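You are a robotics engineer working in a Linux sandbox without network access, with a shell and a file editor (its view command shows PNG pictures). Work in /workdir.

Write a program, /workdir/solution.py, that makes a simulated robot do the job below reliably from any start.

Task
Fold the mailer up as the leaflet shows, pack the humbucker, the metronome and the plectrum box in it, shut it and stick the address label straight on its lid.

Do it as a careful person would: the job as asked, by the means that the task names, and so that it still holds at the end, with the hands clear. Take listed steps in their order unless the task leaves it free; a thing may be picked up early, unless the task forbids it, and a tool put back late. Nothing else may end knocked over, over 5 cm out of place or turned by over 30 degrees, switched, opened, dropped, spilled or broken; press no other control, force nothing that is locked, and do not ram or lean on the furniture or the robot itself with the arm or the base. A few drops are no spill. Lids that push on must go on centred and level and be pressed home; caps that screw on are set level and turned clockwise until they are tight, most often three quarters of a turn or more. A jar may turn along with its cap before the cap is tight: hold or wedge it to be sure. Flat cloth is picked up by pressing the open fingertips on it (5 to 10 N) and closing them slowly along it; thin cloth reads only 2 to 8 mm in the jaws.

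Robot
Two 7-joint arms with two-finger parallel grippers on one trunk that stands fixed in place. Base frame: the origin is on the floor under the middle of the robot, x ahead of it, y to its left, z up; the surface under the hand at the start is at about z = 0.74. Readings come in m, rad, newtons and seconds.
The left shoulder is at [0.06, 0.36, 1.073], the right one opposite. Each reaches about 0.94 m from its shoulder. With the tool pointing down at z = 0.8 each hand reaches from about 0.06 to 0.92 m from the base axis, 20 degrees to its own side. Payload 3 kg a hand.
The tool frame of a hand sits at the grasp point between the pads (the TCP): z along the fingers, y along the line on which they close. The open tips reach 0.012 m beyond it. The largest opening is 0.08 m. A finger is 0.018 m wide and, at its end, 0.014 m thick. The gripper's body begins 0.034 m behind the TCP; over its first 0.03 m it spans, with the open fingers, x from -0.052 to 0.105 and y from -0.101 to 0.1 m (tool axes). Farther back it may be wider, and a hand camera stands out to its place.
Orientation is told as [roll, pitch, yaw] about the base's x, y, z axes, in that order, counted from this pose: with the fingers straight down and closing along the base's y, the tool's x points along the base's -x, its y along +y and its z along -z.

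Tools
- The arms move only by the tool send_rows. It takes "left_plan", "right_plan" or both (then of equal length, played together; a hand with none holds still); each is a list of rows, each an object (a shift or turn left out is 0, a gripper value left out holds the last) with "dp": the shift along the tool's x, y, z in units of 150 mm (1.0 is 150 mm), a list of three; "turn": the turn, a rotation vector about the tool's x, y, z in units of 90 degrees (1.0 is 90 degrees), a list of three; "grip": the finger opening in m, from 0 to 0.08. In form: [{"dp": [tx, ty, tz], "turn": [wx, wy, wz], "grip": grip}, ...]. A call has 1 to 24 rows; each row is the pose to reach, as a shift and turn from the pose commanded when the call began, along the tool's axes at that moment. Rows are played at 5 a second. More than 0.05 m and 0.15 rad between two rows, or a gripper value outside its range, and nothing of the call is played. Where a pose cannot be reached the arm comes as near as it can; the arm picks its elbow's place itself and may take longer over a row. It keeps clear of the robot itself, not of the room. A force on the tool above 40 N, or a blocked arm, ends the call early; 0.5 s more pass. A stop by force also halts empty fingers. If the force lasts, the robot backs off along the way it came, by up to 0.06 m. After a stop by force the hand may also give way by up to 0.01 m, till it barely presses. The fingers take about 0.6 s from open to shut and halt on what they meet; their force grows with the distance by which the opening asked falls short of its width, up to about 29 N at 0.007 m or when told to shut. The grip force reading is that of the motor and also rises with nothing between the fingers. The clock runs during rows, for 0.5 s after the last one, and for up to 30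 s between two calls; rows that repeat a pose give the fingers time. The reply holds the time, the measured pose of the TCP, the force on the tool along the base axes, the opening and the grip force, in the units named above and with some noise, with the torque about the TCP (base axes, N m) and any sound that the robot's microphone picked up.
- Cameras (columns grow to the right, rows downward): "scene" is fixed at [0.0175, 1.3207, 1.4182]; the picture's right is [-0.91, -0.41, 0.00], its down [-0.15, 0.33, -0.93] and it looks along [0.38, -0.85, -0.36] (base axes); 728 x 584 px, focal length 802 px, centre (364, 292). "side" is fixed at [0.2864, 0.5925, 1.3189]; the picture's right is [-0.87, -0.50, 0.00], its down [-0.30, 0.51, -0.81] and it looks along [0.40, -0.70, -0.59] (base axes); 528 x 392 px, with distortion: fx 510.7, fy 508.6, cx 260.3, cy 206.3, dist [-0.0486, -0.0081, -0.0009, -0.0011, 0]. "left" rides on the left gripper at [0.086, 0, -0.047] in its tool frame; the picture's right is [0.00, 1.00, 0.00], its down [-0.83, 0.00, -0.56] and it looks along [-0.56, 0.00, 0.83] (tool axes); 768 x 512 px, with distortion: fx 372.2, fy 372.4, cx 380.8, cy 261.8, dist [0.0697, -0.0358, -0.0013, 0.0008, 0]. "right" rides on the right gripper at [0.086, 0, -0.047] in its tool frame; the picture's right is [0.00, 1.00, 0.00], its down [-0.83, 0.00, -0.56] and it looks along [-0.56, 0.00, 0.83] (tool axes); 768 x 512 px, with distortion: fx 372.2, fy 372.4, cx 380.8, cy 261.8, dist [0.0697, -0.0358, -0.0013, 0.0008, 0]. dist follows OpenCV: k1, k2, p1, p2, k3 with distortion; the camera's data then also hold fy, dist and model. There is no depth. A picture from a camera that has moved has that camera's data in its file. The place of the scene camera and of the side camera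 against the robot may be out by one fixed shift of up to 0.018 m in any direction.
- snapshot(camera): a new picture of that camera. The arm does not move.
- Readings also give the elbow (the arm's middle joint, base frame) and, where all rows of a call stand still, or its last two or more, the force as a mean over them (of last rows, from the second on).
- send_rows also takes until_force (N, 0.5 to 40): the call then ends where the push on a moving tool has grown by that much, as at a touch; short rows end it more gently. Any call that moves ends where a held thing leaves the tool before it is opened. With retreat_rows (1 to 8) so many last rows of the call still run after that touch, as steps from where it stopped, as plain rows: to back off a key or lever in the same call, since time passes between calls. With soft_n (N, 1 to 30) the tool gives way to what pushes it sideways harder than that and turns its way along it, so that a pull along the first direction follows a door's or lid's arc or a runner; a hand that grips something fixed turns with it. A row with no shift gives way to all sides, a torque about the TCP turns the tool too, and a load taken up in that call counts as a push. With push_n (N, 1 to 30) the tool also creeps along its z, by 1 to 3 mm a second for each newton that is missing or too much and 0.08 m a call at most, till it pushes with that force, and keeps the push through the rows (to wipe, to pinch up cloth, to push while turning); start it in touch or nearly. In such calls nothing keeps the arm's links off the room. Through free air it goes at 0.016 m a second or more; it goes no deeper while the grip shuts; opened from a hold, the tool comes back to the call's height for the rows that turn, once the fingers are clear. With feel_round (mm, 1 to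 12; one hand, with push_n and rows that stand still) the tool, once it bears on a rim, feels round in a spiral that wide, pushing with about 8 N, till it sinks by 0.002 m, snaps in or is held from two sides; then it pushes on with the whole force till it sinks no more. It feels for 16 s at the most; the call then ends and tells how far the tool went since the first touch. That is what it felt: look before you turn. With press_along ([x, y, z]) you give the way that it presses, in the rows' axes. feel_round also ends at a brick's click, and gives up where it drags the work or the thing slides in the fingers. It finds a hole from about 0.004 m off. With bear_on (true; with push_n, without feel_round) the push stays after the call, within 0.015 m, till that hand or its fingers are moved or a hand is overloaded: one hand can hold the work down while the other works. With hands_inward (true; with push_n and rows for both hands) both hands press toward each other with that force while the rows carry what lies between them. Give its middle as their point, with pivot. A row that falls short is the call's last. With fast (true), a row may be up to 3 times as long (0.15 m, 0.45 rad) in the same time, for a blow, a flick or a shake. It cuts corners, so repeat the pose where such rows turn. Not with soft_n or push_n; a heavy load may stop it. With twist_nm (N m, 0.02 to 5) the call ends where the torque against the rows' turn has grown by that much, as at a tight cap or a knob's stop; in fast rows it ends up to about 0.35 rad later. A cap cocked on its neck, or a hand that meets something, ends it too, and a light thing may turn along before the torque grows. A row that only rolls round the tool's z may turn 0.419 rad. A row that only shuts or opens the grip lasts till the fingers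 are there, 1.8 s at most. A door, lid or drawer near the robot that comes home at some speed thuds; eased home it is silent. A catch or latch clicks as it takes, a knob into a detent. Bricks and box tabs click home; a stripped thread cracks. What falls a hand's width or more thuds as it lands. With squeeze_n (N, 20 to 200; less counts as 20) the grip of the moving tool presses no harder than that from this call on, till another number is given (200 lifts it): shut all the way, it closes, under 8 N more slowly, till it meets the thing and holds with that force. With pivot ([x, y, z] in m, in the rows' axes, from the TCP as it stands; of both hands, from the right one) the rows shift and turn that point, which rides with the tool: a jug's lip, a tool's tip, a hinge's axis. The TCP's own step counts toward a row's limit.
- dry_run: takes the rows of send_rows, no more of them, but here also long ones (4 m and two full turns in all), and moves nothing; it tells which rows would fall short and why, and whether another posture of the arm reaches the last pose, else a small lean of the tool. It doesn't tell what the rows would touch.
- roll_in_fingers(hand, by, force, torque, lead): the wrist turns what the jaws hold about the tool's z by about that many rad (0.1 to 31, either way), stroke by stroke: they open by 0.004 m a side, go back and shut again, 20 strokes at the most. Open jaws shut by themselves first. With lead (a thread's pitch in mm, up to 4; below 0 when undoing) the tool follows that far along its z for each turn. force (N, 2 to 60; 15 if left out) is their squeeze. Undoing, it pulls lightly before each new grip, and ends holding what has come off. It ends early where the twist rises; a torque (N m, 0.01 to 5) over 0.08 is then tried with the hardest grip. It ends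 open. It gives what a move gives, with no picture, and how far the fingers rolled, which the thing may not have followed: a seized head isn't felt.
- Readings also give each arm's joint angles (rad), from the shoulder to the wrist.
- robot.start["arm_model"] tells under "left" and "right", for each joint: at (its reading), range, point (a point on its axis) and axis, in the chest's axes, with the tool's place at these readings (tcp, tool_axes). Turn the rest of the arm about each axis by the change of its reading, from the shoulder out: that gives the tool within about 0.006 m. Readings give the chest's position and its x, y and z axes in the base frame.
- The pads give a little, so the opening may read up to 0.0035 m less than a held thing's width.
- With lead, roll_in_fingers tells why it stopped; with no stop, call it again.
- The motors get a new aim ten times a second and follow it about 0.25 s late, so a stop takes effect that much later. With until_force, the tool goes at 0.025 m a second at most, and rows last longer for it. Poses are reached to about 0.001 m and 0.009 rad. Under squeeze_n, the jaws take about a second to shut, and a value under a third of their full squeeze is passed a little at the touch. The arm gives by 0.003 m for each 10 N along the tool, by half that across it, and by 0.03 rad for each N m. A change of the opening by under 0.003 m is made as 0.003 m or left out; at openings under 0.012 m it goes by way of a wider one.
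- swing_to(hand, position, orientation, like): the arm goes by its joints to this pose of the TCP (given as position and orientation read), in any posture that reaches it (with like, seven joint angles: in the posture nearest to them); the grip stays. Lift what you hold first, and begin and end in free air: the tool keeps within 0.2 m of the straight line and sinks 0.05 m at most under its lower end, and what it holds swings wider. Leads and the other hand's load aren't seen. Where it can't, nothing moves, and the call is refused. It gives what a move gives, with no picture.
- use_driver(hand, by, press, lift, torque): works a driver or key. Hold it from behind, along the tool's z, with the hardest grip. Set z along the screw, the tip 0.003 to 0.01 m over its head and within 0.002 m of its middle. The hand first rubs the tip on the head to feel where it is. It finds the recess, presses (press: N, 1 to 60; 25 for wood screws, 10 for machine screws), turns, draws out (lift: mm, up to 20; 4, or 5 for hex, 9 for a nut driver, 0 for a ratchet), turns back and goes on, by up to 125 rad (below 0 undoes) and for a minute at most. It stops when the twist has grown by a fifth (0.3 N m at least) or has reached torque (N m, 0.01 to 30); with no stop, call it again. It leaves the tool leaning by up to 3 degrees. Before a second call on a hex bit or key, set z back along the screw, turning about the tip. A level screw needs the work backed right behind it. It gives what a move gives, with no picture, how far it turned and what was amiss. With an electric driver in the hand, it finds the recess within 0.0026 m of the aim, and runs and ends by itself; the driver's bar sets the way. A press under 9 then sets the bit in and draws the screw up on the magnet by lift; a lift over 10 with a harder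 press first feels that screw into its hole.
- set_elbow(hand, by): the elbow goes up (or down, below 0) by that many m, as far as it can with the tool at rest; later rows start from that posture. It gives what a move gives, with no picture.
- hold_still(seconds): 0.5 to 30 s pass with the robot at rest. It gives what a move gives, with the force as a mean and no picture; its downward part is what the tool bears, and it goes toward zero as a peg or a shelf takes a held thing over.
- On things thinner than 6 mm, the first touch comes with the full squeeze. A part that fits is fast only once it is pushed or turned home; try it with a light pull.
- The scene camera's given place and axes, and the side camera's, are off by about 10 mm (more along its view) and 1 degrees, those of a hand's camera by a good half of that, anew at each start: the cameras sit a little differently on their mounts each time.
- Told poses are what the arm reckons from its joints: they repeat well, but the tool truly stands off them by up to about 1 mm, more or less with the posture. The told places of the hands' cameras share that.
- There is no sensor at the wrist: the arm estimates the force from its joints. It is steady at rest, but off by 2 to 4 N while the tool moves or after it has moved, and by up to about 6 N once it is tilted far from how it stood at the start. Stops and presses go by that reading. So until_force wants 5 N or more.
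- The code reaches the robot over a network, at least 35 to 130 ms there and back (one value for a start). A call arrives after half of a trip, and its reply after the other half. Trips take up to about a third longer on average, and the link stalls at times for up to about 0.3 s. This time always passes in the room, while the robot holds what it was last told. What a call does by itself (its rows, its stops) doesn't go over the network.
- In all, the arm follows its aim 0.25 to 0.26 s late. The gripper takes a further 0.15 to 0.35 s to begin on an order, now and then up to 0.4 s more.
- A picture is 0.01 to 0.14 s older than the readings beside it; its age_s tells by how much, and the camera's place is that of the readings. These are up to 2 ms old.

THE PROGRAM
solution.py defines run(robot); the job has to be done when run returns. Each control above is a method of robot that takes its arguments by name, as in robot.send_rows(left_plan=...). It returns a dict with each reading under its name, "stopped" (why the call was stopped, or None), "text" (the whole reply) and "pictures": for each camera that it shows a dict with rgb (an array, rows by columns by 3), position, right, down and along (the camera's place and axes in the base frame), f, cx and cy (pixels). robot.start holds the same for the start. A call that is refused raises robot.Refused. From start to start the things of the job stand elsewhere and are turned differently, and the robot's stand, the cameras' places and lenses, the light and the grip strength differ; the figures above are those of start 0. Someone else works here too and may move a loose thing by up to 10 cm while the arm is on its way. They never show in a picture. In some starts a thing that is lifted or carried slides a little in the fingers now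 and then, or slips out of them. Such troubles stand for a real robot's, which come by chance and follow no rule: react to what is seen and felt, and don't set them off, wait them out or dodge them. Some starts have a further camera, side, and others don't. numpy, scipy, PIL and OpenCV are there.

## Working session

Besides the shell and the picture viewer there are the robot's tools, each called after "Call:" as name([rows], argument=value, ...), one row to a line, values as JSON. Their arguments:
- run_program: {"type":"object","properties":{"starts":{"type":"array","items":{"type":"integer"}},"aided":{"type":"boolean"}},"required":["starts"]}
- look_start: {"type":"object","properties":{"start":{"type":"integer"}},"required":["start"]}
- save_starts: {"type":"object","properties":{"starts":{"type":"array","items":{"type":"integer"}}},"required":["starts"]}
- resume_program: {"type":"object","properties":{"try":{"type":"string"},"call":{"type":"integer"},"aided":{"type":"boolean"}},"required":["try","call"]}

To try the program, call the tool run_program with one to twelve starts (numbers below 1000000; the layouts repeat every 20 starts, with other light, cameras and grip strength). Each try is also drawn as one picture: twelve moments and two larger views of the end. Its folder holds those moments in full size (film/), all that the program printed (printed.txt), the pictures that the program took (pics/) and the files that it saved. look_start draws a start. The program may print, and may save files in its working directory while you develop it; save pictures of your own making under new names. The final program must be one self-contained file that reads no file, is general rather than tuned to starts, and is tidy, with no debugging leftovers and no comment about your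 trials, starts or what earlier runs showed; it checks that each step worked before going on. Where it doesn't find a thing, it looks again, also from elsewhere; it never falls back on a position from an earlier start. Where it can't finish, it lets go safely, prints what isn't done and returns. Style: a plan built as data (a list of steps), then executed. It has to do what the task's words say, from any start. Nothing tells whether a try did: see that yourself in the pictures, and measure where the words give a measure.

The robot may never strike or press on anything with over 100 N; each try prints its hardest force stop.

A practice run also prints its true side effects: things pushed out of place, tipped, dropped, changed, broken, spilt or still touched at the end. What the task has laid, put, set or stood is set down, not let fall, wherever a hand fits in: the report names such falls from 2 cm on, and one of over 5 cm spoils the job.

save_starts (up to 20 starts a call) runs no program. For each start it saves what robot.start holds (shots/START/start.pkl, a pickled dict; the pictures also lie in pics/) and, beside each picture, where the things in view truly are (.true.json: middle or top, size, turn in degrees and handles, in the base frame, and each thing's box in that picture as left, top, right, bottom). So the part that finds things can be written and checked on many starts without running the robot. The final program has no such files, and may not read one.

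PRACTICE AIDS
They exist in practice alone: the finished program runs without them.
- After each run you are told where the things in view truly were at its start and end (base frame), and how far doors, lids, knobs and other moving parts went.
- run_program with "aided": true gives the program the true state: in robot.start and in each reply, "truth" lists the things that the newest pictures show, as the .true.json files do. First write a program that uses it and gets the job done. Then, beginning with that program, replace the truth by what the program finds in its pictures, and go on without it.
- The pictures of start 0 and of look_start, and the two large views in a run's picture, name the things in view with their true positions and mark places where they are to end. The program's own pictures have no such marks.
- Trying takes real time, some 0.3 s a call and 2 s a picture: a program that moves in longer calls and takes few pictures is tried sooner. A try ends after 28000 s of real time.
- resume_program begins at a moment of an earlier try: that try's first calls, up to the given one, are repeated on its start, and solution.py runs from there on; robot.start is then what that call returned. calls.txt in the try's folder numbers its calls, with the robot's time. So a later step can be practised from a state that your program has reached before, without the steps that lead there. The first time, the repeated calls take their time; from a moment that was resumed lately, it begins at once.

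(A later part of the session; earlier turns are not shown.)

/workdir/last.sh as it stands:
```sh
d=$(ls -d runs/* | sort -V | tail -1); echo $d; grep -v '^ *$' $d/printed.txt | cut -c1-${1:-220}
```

```bash
cd /workdir; ./last.sh; cat runs/017_start1/calls.txt | tail -55 | head -22
```

```text
runs/017_start1
   >> ['left hand out of reach, approached as far as the arm can: row 10 (row 10: the arm would meet the other arm; short by 0.022 m and 0.07 rad)']
   >> ['left hand out of reach, approached as far as the arm can: row 1 (row 1: the arm would meet the other arm; short by 0.024 m and 0.0 rad)']
[68.4] fw 75: BW=25 FW=-2 | [0.486, -0.02, 0.741] -89.0 t0 | FL [0.5, 3.1, -0.4] FR [-2.8, -0.7, 22.6]
[71.2] fw off: BW=25 FW=-2 | [0.486, -0.02, 0.741] -89.0 t0 | FL [0.7, 2.3, 0.3] FR [-2.6, -1.2, 22.7]
[73.5] free: BW=25 FW=-2 | [0.485, -0.02, 0.742] -89.0 t0 | FL [-0.1, 1.5, 1.0] FR [-0.1, 0.6, -0.3]
[79.9] held: BW=25 FW=-2 | [0.485, -0.02, 0.742] -89.0 t0 | FL [-1.6, 2.2, 1.9] FR [-8.2, 0.1, 24.2]
    right [0.4972, -0.1986, 0.7557] [ 0.  -9.6 90.6] cmd err [-0.3 -0.7  8.5] w 0.0399 q [-0.129, 0.506, 0.386, 2.487, -0.127, 0.148, -1.246]
[86.4] fw top 0: BW=25 | [0.485, -0.02, 0.742] -89.0 t0 | FL [0.0, 1.2, -0.3] FR [-8.1, 0.0, 24.6]
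[88.5]    rest: BW=25 | [0.485, -0.02, 0.742] -89.0 t0 | FL [-0.4, 0.6, 0.8] FR [-7.6, 0.0, 24.1]
[112.8] fw top 20: BW=25 | [0.486, -0.02, 0.742] -89.0 t0 | FL [-0.5, 2.0, -0.1] FR [-6.9, 0.2, 23.9]
[115.0]    rest: BW=25 | [0.486, -0.02, 0.742] -89.0 t0 | FL [0.1, 0.3, 1.4] FR [-6.5, 0.5, 22.8]
[149.2] fw top 30: BW=25 | [0.486, -0.02, 0.742] -89.0 t0 | FL [0.8, 1.5, 1.9] FR [-5.9, 0.2, 23.6]
[151.4]    rest: BW=25 | [0.486, -0.02, 0.742] -89.0 t0 | FL [0.0, 0.5, 1.5] FR [-5.5, -0.4, 22.7]
[185.7] fw top 30: BW=24 | [0.486, -0.02, 0.742] -89.0 t0 | FL [-0.8, 2.4, -0.9] FR [-5.5, 0.2, 23.4]
[187.8]    rest: BW=24 | [0.486, -0.02, 0.742] -89.0 t0 | FL [0.2, 1.6, 0.0] FR [-5.2, 0.3, 23.7]
   >> ['left hand out of reach, approached as far as the arm can: row 7 (row 7: the arm is stretched; short by 0.013 m and 0.0 rad)']
[199.2] bw top 0: BW=24 | [0.486, -0.02, 0.742] -89.0 t0 | FL [-1.7, 1.6, 0.6] FR [-4.6, 0.6, 22.6]
[202.2]    rest: BW=24 | [0.486, -0.02, 0.742] -89.0 t0 | FL [1.2, 2.9, 0.2] FR [-5.0, 0.5, 24.1]
[227.3] bw top 20: BW=24 | [0.486, -0.02, 0.742] -89.0 t0 | FL [2.3, 1.4, 0.4] FR [-4.2, 0.3, 23.1]
[230.3]    rest: BW=24 | [0.486, -0.02, 0.742] -89.0 t0 | FL [-2.3, 0.0, 0.1] FR [-4.6, 0.5, 23.7]
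[265.4] bw top 30: BW=24 | [0.486, -0.02, 0.742] -89.0 t0 | FL [1.2, 0.9, 1.5] FR [-3.4, 0.5, 22.9]
[268.4]    rest: BW=24 | [0.486, -0.02, 0.742] -89.0 t0 | FL [-0.5, -1.3, -0.5] FR [-3.9, 0.7, 24.0]
[303.6] bw top 30: BW=24 | [0.486, -0.02, 0.742] -89.0 t0 | FL [2.5, 2.0, -0.4] FR [-3.2, 0.2, 22.5]
[306.6]    rest: BW=24 | [0.486, -0.02, 0.742] -89.0 t0 | FL [-0.7, 1.8, 0.4] FR [-3.7, 0.5, 24.1]
[310.3] end: BW=24 | [0.486, -0.02, 0.742] -89.0 t0 | FL [-2.0, 0.8, 1.4] FR [-0.3, -1.3, -1.3]
real 303.12270498275757
43 57.2 s send_rows
44 59.0 s send_rows
45 59.1 s snapshot
46 60.6 s send_rows
47 63.2 s send_rows
48 64.7 s send_rows
49 65.5 s send_rows
50 68.4 s send_rows
51 70.0 s send_rows
52 71.2 s send_rows
53 72.5 s send_rows
54 73.5 s hold_still
55 76.8 s send_rows
56 78.0 s send_rows
57 79.9 s send_rows
58 81.5 s send_rows
59 82.7 s send_rows
60 86.4 s send_rows
61 88.5 s send_rows
62 92.3 s send_rows
63 112.8 s hold_still
64 115.0 s send_rows
```

View /workdir/runs/017_start1/film.png

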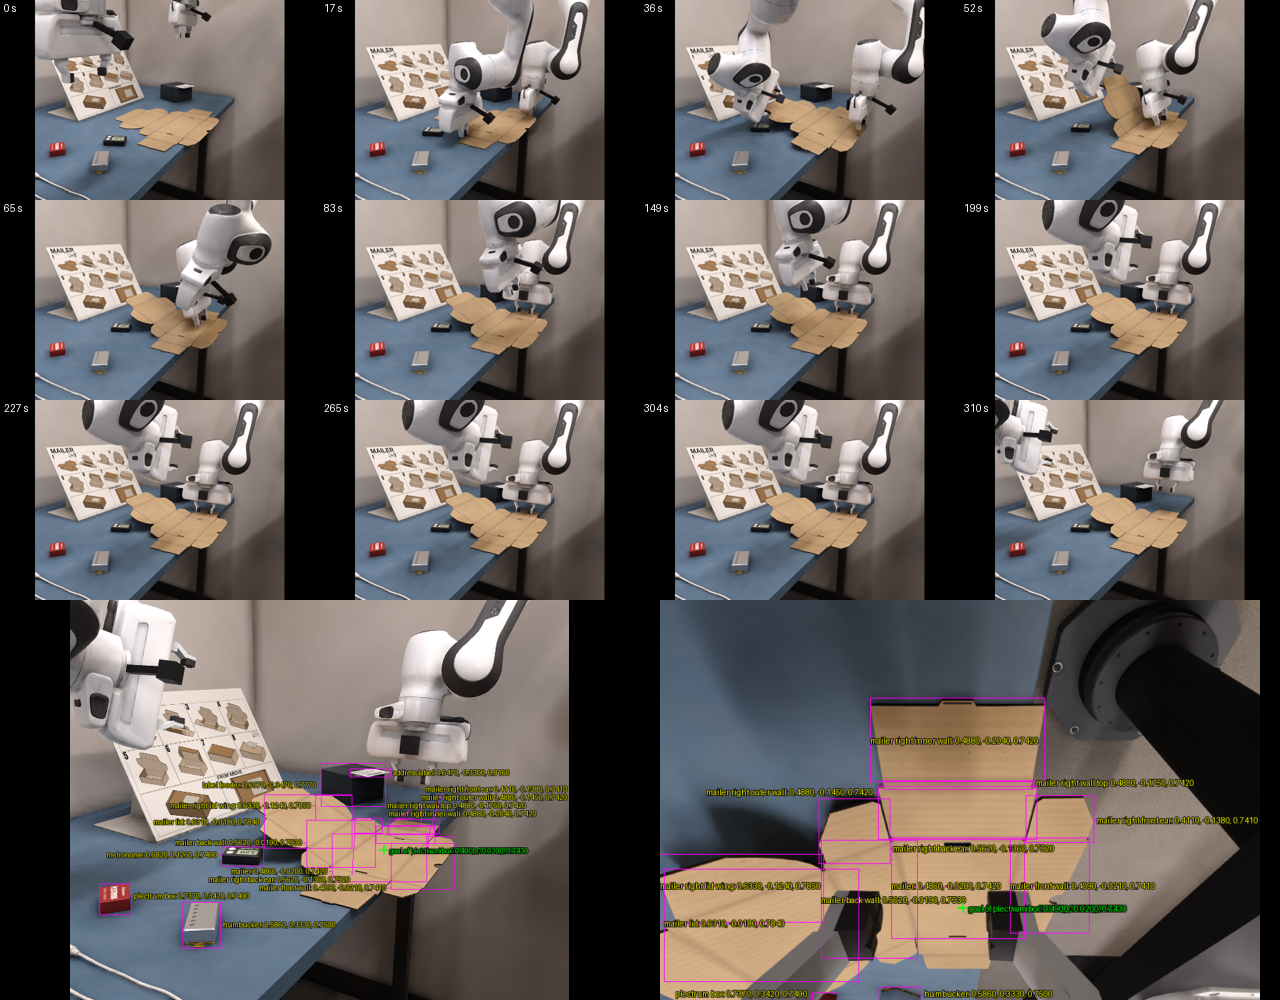

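```bash
cd /workdir && ls && cat dev/base.py && cat last.sh
```

```text
dev
dump.py
last.sh
pics
runs
shots
solution.py
start0
v
import math, os, pickle, time
import numpy as np, cv2
from scipy.spatial.transform import Rotation as Rot, Slerp

DOWN = np.diag([-1.0, 1.0, -1.0])
d2r = math.radians
def rx(a): return Rot.from_rotvec([d2r(a),0,0]).as_matrix()
def ry(a): return Rot.from_rotvec([0,d2r(a),0]).as_matrix()
def rz(a): return Rot.from_rotvec([0,0,d2r(a)]).as_matrix()
def rpy2R(o): return Rot.from_euler('xyz', o).as_matrix() @ DOWN
def R2rpy(R): return Rot.from_matrix(R @ DOWN).as_euler('xyz')
def rotvec(R): return Rot.from_matrix(R).as_rotvec()
def V(*a): return np.array(a,float)
np.set_printoptions(precision=4,suppress=True,linewidth=200)
HANDS=('left','right')

class Bot:
    def __init__(s,robot):
        s.robot=robot; s.r=robot.start; s.cmd={}; s.T={}
        s.note(robot.start)
        for h in HANDS: s.sync(h)
    def note(s,r):
        if 'left_position' in r: s.r=r
        s.fresh=set()
        for t in r.get('truth',[]) or []:
            s.T[t['name']]=t; s.fresh.add(t['name'])
        return r
    def pose(s,h): return np.array(s.r[h+'_position']), rpy2R(s.r[h+'_orientation'])
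    def force(s,h): return np.array(s.r[h+'_ft_force'])
    def sync(s,h): s.cmd[h]=s.pose(h)
    def swing(s,h,p,R,like=None):
        kw={} if like is None else {'like':[float(x) for x in like]}
        s.note(s.robot.swing_to(hand=h,position=[float(x) for x in p],orientation=[float(x) for x in R2rpy(R)],**kw))
        s.wait(0.5); s.sync(h)
    def fine(s,h,p,R=None,**kw):
        s.to(h,p,R,**kw); p,R=s.cmd[h]; s.sync(h); return s.to(h,p,R)
    def move(s,step=0.03,astep=0.13,grip=None,**kw):
        """left=[(p,R[,grip])...], right=[...]"""
        paths={h:kw.pop(h) for h in HANDS if h in kw}
        n=max(len(p) for p in paths.values())
        rows={h:[] for h in paths}
        cur={h:s.cmd[h] for h in paths}
        for i in range(n):
            tg={h:paths[h][min(i,len(paths[h])-1)] for h in paths}
            k=1
            for h in paths:
                k=max(k,math.ceil(np.linalg.norm(tg[h][0]-cur[h][0])/step-1e-6),math.ceil(np.linalg.norm(rotvec(cur[h][1].T@tg[h][1]))/astep-1e-6))
            for h in paths:
                w=rotvec(cur[h][1].T@tg[h][1])
                for j in range(1,k+1):
                    rows[h].append((cur[h][0]+(tg[h][0]-cur[h][0])*j/k,cur[h][1]@Rot.from_rotvec(w*j/k).as_matrix(),tg[h][2] if len(tg[h])>2 else None))
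                cur[h]=tg[h][:2]
        N=len(next(iter(rows.values())))
        for a in range(0,N,24):
            plans={}
            for h in rows:
                p0,R0=s.cmd[h]; pl=[]
                for p,R,g in rows[h][a:a+24]:
                    d={'dp':[float(x) for x in R0.T@(p-p0)/0.15],'turn':[float(x) for x in rotvec(R0.T@R)/(math.pi/2)]}
                    if g is not None: d['grip']=float(g)
                    pl.append(d)
                plans[h+'_plan']=pl
            r=s.note(s.robot.send_rows(**plans,**kw))
            extra=[l for l in r['text'].split('\n') if not l.startswith(('left_','right_','chest','time','left joints allow','right joints allow','truth','stops so far')) and 'as much as was asked' not in l]
            if extra: print('   >>',extra)
            for h in rows: s.cmd[h]=rows[h][a:a+24][-1][:2]
            if r['stopped'] or 'push_n' in kw or 'soft_n' in kw:
                for h in rows: s.sync(h)
                if r['stopped']: return r
        return r
    def to(s,h,p=None,R=None,g=None,**kw):
        p=s.cmd[h][0] if p is None else np.array(p,float); R=s.cmd[h][1] if R is None else R
        return s.move(**{h:[(p,R) if g is None else (p,R,g)]},**kw)
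    def by(s,h,d,**kw): return s.to(h,s.cmd[h][0]+np.array(d),**kw)
    def lift(s,h,dz=0.03):
        s.by(h,[0,0,dz]); s.wait(0.5); s.sync(h)
    def grip(s,h,g,**kw): return s.to(h,g=g,**kw)
    def snap(s,c):
        r=s.note(s.robot.snapshot(camera=c)); return r['pictures'][c]
    def wait(s,t): return s.note(s.robot.hold_still(seconds=t))
    def show(s,tag=''):
        a=' '.join(f"{''.join(w[0] for w in n.split()[1:]).upper()}={t['now']:.0f}" for n,t in sorted(s.T.items()) if 'now' in t and n in s.fresh and abs(t['now'])>=1.5)
        m=s.T.get('mailer',{})
        print(f"[{s.r['time']:.1f}] {tag}: {a} | {m.get('centre')} {m.get('yaw')} t{m.get('tilt')} | FL {s.r['left_ft_force']} FR {s.r['right_ft_force']}")
    def where(s,h):
        print('   ',h,s.r[h+'_position'],np.round(np.degrees(s.r[h+'_orientation']),1),'cmd err',np.round((s.pose(h)[0]-s.cmd[h][0])*1000,1),'w',s.r[h+'_gripper_width'],'q',s.r[h+'_joint angles'])

def truth_frame(b):
    """mailer frame from the truth list"""
    m=b.T['mailer']; O=np.array(m['centre']); yaw=m['yaw']
    best=[]
    for n,(u,v) in {'mailer left inner wall':(-158,0),'mailer right inner wall':(158,0),'mailer left wall top':(-151.1,0),'mailer right wall top':(151.1,0),'mailer left outer wall':(-98.3,0),'mailer right outer wall':(98.3,0)}.items():
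        if n in b.fresh:
            d=np.array(b.T[n]['pivot'])-O
            if np.hypot(*d[:2])>0.08:
                a=math.degrees(math.atan2(d[1],d[0]))+(180 if u<0 else 0)
                best.append((a-yaw+180)%360-180)
    if best: yaw+=float(np.clip(np.mean(best),-0.5,0.5))
    O[2]=0.74
    return O,rz(yaw)
def pad(): print('\n'*2+' '*3000)

class Frame:
    """mailer frame, mm"""
    def __init__(s,O,M): s.O=np.array(O,float); s.M=M
    def W(s,u,v,z): return s.O+s.M@V(u,v,z)/1000
    def loc(s,p): return s.M.T@(np.array(p)-s.O)*1000
    def R(s,cam,lean=0,to=0):
        """camera side towards angle cam (deg from +u), hand's top leaning by lean towards angle to"""
        ax=rz(to+90)@V(1,0,0)
        return s.M@Rot.from_rotvec(ax*d2r(lean)).as_matrix()@rz(cam+180)@DOWN
    def at(s,pt,R,off=(0,0,12)):
        """tcp pose that puts the tool point off (mm) at pt"""
        return (s.W(*pt)-R@V(*off)/1000,R)
def press(b,h,F,pt,R,g,n=25):
    b.to(h,*F.at((pt[0],pt[1],90),R),g=g)
    b.fine(h,*F.at((pt[0],pt[1],pt[2]+6),R))
    b.to(h,*F.at((pt[0],pt[1],pt[2]-6),R),until_force=6,step=0.001)
    b.to(h,push_n=n,bear_on=True); b.wait(1)
def ang(b,*names):
    return ' '.join(f"{n}={b.T['mailer '+n]['now']:.0f}" for n in names if 'mailer '+n in b.fresh)
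def rep(b,F,h,off,tag):
    p,Rm=b.pose(h); print('    pt',F.loc(p+Rm@V(*off)/1000).round(1),'w',b.r[h+'_gripper_width'],end=' '); b.show(tag)
def ysign(F,R,d):
    """sign of tool y that points along d (mailer frame)"""
    return float(np.sign((F.M.T@R)[:,1]@V(*d)))
def touch(b,h,F,pt,R,off,g=None):
    b.to(h,*F.at((pt[0],pt[1],70),R,off),g=g)
    b.fine(h,*F.at((pt[0],pt[1],6),R,off))
    b.to(h,*F.at((pt[0],pt[1],-5),R,off),until_force=6,step=0.001)
    p,Rm=b.pose(h); z=F.loc(p+Rm@V(*off)/1000)[2]; print('   touch z',round(z,2),b.force(h))
    b.fine(h,*F.at((pt[0],pt[1],z+3),R,off))
    return z
def hold(b,h,F,pt,R,g,deep=7,off=(0,0,12)):
    """position-controlled press; pt z is the surface under the tool point"""
    b.to(h,*F.at((pt[0],pt[1],pt[2]+70),R,off),g=g)
    b.to(h,*F.at((pt[0],pt[1],pt[2]+4),R,off))
    b.to(h,*F.at((pt[0],pt[1],pt[2]-deep),R,off),step=0.002)
def sweep(theta,L,lean,d,half=1.4):
    """fingertip corner (outward, up) that holds a flap of length L at angle theta"""
    a,l=d2r(theta),d2r(lean); p=V(math.cos(a),math.sin(a)); n=V(math.sin(a),-math.cos(a))
    q=L*p+half*n+d*V(-math.sin(l),-math.cos(l)) if theta<90-lean else (L-d)*p+half*n
    return q[0],q[1]+1.4
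def angles(b,tag,cams=('scene',)):
    for c in cams: b.snap(c)
    b.show(tag)
d=$(ls -d runs/* | sort -V | tail -1); echo $d; grep -v '^ *$' $d/printed.txt | cut -c1-${1:-220}
```

```bash
cd /workdir && cat dev/e6.py && echo ------- && cat dev/e10.py && echo ------- && cat dev/e11.py && ls runs shots/0 shots/0/pics
```

```text
def run(robot):
    b=Bot(robot)
    O=V(0.521,-0.018,0.74); M=rz(-91.45)
    W=lambda u,v,z: O+M@V(u,v,z)/1000
    b.swing('left',[0.40,0.35,1.0],DOWN)
    b.grip('left',0)
    Rr=rz(-1.45)@ry(30)@DOWN
    b.to('right',W(60,-20,120),Rr,g=0.07)
    b.fine('right',W(60,-20,24))
    b.to('right',W(60,-20,10),until_force=6,step=0.001)
    b.to('right',push_n=25,bear_on=True); b.wait(1)
    Rl=rz(-1.45)@ry(-30)@DOWN
    b.to('left',W(-60,-140,100),Rl); 
    b.fine('left',W(-60,-130,-10)); b.snap('left')
    def tcp(ang,r=42):
        a=d2r(ang); v=-51.5-r*math.cos(a)-1.5*math.sin(a); z=1.5+r*math.sin(a)-1.5*math.cos(a)
        return W(-60,v,z)-Rl@V(-0.009,0,0.012)
    for a,r in [(-20,50),(-10,46),(0,44),(10,42),(20,42),(30,42),(45,42),(60,42),(80,42)]:
        b.to('left',tcp(a,r),step=0.003); b.show(f'a {a}')
    b.by('left',[-0.05,0,0],step=0.005); b.show('off')
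    b.lift('left',0.1); b.lift('right',0.1); O,M=truth_frame(b)
    Rr=M@rz(180)@DOWN
    b.to('right',W(185,0,100),Rr,g=0.065); b.fine('right',W(185,0,20))
    b.to('right',W(185,0,10),until_force=6,step=0.001)
    b.to('right',push_n=30,bear_on=True); b.wait(1); b.show('press')
    Rl=M@rz(90)@DOWN
    def tcp(ang,r=42):
        a=d2r(ang); v=-51.5-r*math.cos(a)-1.5*math.sin(a); z=1.5+r*math.sin(a)-1.5*math.cos(a)
        if ang<90: v=-51.5-53*math.cos(a)-1.5*math.sin(a); z=1.5+r*math.sin(a)-5*math.cos(a)
        return W(0,v,z)-Rl@V(-0.009,0,0.012)
    def back(ang,r=42):
        a=d2r(ang); v=-51.5-r*math.cos(a)+1.5*math.sin(a); z=1.5+r*math.sin(a)+1.5*math.cos(a)
        if ang>90: v=-51.5-53*math.cos(a)+1.5*math.sin(a)
        return W(0,v,z)-Rl@V(0.009,0,0.012)
    b.to('left',tcp(25)+V(0,0,0.1),Rl,g=0.05); b.fine('left',tcp(25)); b.snap('left')
    def fwd(top,hold=0):
        b.to('left',tcp(25)+V(0,0,0.06)); b.to('left',tcp(25))
        b.move(left=[(tcp(a),Rl) for a in np.linspace(25,top,24)])
        if hold: b.wait(hold)
        b.show(f'at {top} {hold}')
        b.move(left=[(tcp(a),Rl) for a in np.linspace(top,25,24)]); b.show('    release')
        b.to('left',tcp(25)+V(0,0,0.06))
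    def rev(low,hold=0):
        b.to('left',back(115)+V(0,0,0.04)); b.to('left',back(115))
        b.move(left=[(back(a),Rl) for a in np.linspace(115,low,24)])
        if hold: b.wait(hold)
        b.show(f'back at {low} {hold}')
        b.move(left=[(back(a),Rl) for a in np.linspace(low,115,24)]); b.show('    release')
        b.to('left',back(115)+V(0,0,0.04))
    fwd(100); fwd(100); fwd(100,30); fwd(140); fwd(140,30); fwd(150); fwd(160); fwd(170); fwd(177)
    b.wait(30); b.show('wait')
    rev(75); rev(60); rev(45); rev(30); rev(5); fwd(90); fwd(120); fwd(150)
    pad()
-------
def run(robot):
    b=Bot(robot); t0=time.time()
    F=Frame(V(0.521,-0.018,0.74),rz(-91.45))
    b.swing('left',[0.55,0.2,0.95],DOWN); b.swing('right',[0.45,-0.2,0.95],DOWN)
    def cage(x,y,yaw,z,gap=1.5):
        G=Frame(V(x,y,0.74),rz(yaw)); R=G.R(-90)
        return dict(left=G.at((-156.2-gap,61.8+gap,z),R)+(0,),right=G.at((156.2+gap,-61.8-gap,z),R)+(0,))
    def go(*poses,**kw):
        b.move(left=[p['left'] for p in poses],right=[p['right'] for p in poses],**kw)
    P=(0.521,-0.018,-91.45)
    go(cage(*P,40,6)); go(cage(*P,5,6)); go(cage(*P,0,6),cage(*P,0),step=0.003); b.show('in'); b.where('left'); b.where('right')
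    for Q in [(0.56,-0.04,-80),(0.56,-0.04,-100),(0.53,-0.03,-90),(0.485,-0.02,-90)]:
        go(*[cage(*(np.array(P)*(1-t)+np.array(Q)*t),0) for t in np.linspace(0,1,6)[1:]],step=0.008); P=Q; b.show(f'{Q}'); b.where('left'); b.where('right')
    go(cage(*P,0,5),cage(*P,60,5)); b.snap('scene'); b.show('out')
    F=Frame(*truth_frame(b)); print(F.O,F.M[:,0])
    Rr=F.R(-90)
    b.to('left',[0.62,0.22,0.9])
    b.to('right',*F.at((45,-97,60),Rr),g=0.04); b.to('right',*F.at((45,-97,5),Rr))
    def zt(tag):
        b.snap('scene'); print('   ',{n[7:]:b.T[n]['centre'] for n in ['mailer tuck flap','mailer lid','mailer left lid wing'] if n in b.fresh}); b.show(tag)
    for z in [-11]:
        b.to('right',*F.at((45,-97,z),Rr),step=0.002); zt(f'lever {z}')
    R=F.R(-100,55,170); s=ysign(F,R,(-1,0,0)); pad_=(0,s*40,12)
    b.to('left',*F.at((-105,218,120),R,pad_),g=0.08); b.to('left',*F.at((-105,218,28),R,pad_)); b.where('left'); zt('beside')
    b.to('left',*F.at((-62,216,28),R,pad_),step=0.01); zt('under')
    b.to('left',*F.at((-62,216,38),R,pad_),step=0.01)
    b.to('right',*F.at((45,-97,8),Rr),step=0.002); zt('released')
    b.wait(5); zt('waited')
    Rr=F.R(-90,15,90)
    hold(b,'right',F,(55,-15,6),Rr,0.055,off=(-9,0,12),deep=12); zt('held'); b.where('right')
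    def arc(a,r,d): 
        return (51.5+r*math.cos(d2r(a))+d*math.sin(d2r(a)),1.4+r*math.sin(d2r(a))-d*math.cos(d2r(a)))
    for a in [20,30,40,50,60,70]:
        b.to('left',*F.at((-63-a*0.05,*arc(a,170,13)),R,pad_),step=0.008); rep(b,F,'left',pad_,f'a {a}')
    zt('top'); b.snap('left')
    for a in [55,40,25]:
        b.to('left',*F.at((-66,*arc(a,170,13)),R,pad_),step=0.015)
    b.to('left',*F.at((-140,*arc(25,170,13)),R,pad_)); zt('free')
    print('real',time.time()-t0)
    pad()
-------
def run(robot):
    b=Bot(robot); t0=time.time()
    F=Frame(V(0.485,-0.0198,0.74),rz(-89.2))
    b.by('left',[0,0.05,0.1])
    R=F.R(-90,30,-90); off=(-9,0,12)
    def fw(a,lean,R,u=-72):
        s,z=sweep(a,53,lean,13); return F.at((u,-51.5-s,z),R,off)
    b.to('left',*F.at((-72,-130,90),R,off),g=0)
    b.to('left',*F.at((-72,-115,-14),R,off)); b.to('left',*fw(-3,30,R))
    b.move(left=[fw(a,30,R) for a in np.linspace(0,75,12)]); b.show('fw 75')
    b.move(left=[fw(a,30,R) for a in np.linspace(65,20,5)]); b.by('left',[-0.02,0,0.06]); b.show('fw off')
    b.lift('right',0.1); b.show('free')
    Rr=F.R(0,10,0)
    hold(b,'right',F,(185,10,2.8),Rr,0.04,off=(9,0,12),deep=9); b.show('held'); b.where('right')
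    R=F.R(-90)
    b.to('left',*F.at((-35,-110,70),R,off),g=0.03); b.to('left',*fw(20,0,R,-35))
    for T in [0,20,30,30]:
        b.move(left=[fw(a,0,R,-35) for a in np.linspace(30 if T==0 else 65,143,16)])
        if T: b.wait(T)
        b.show(f'fw top {T}')
        b.move(left=[fw(a,0,R,-35) for a in np.linspace(135,60,8)]); b.show('   rest')
    b.by('left',[-0.01,0,0.08])
    R=F.R(-100,55,170); s=ysign(F,R,(-1,0,0)); pad_=(0,s*40,12)
    def arc(a,r,d): 
        return (51.5+r*math.cos(d2r(a))+d*math.sin(d2r(a)),1.4+r*math.sin(d2r(a))-d*math.cos(d2r(a)))
    b.to('left',*F.at((-170,60,150),R,pad_),g=0.08); b.to('left',*F.at((-150,*arc(20,170,13)),R,pad_))
    b.to('left',*F.at((-64,*arc(20,170,13)),R,pad_))
    for T in [0,20,30,30]:
        b.move(left=[F.at((-66,*arc(a,170,13)),R,pad_) for a in np.linspace(30 if T==0 else 70,148,20)])
        if T: b.wait(T)
        angles(b,f'bw top {T}')
        b.move(left=[F.at((-66,*arc(a,170,13)),R,pad_) for a in np.linspace(140,62,12)]); angles(b,'   rest')
    b.by('left',[0,0.1,0.03]); b.lift('right',0.1); angles(b,'end')
    print('real',time.time()-t0)
    pad()
runs:
002_start1
003_start1
004_start1
005_start1
006_start1
007_start1
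008_start1
009_start1
010_start1
011_start1
012_start8
013_start1
014_start1
015_start1
016_start1
017_start1

shots/0:
pics
start.pkl

shots/0/pics:
000_left.json
000_left.png
000_left.true.json
000_right.json
000_right.png
000_right.true.json
000_scene.json
000_scene.png
000_scene.true.json
000_side.json
000_side.png
000_side.true.json
```

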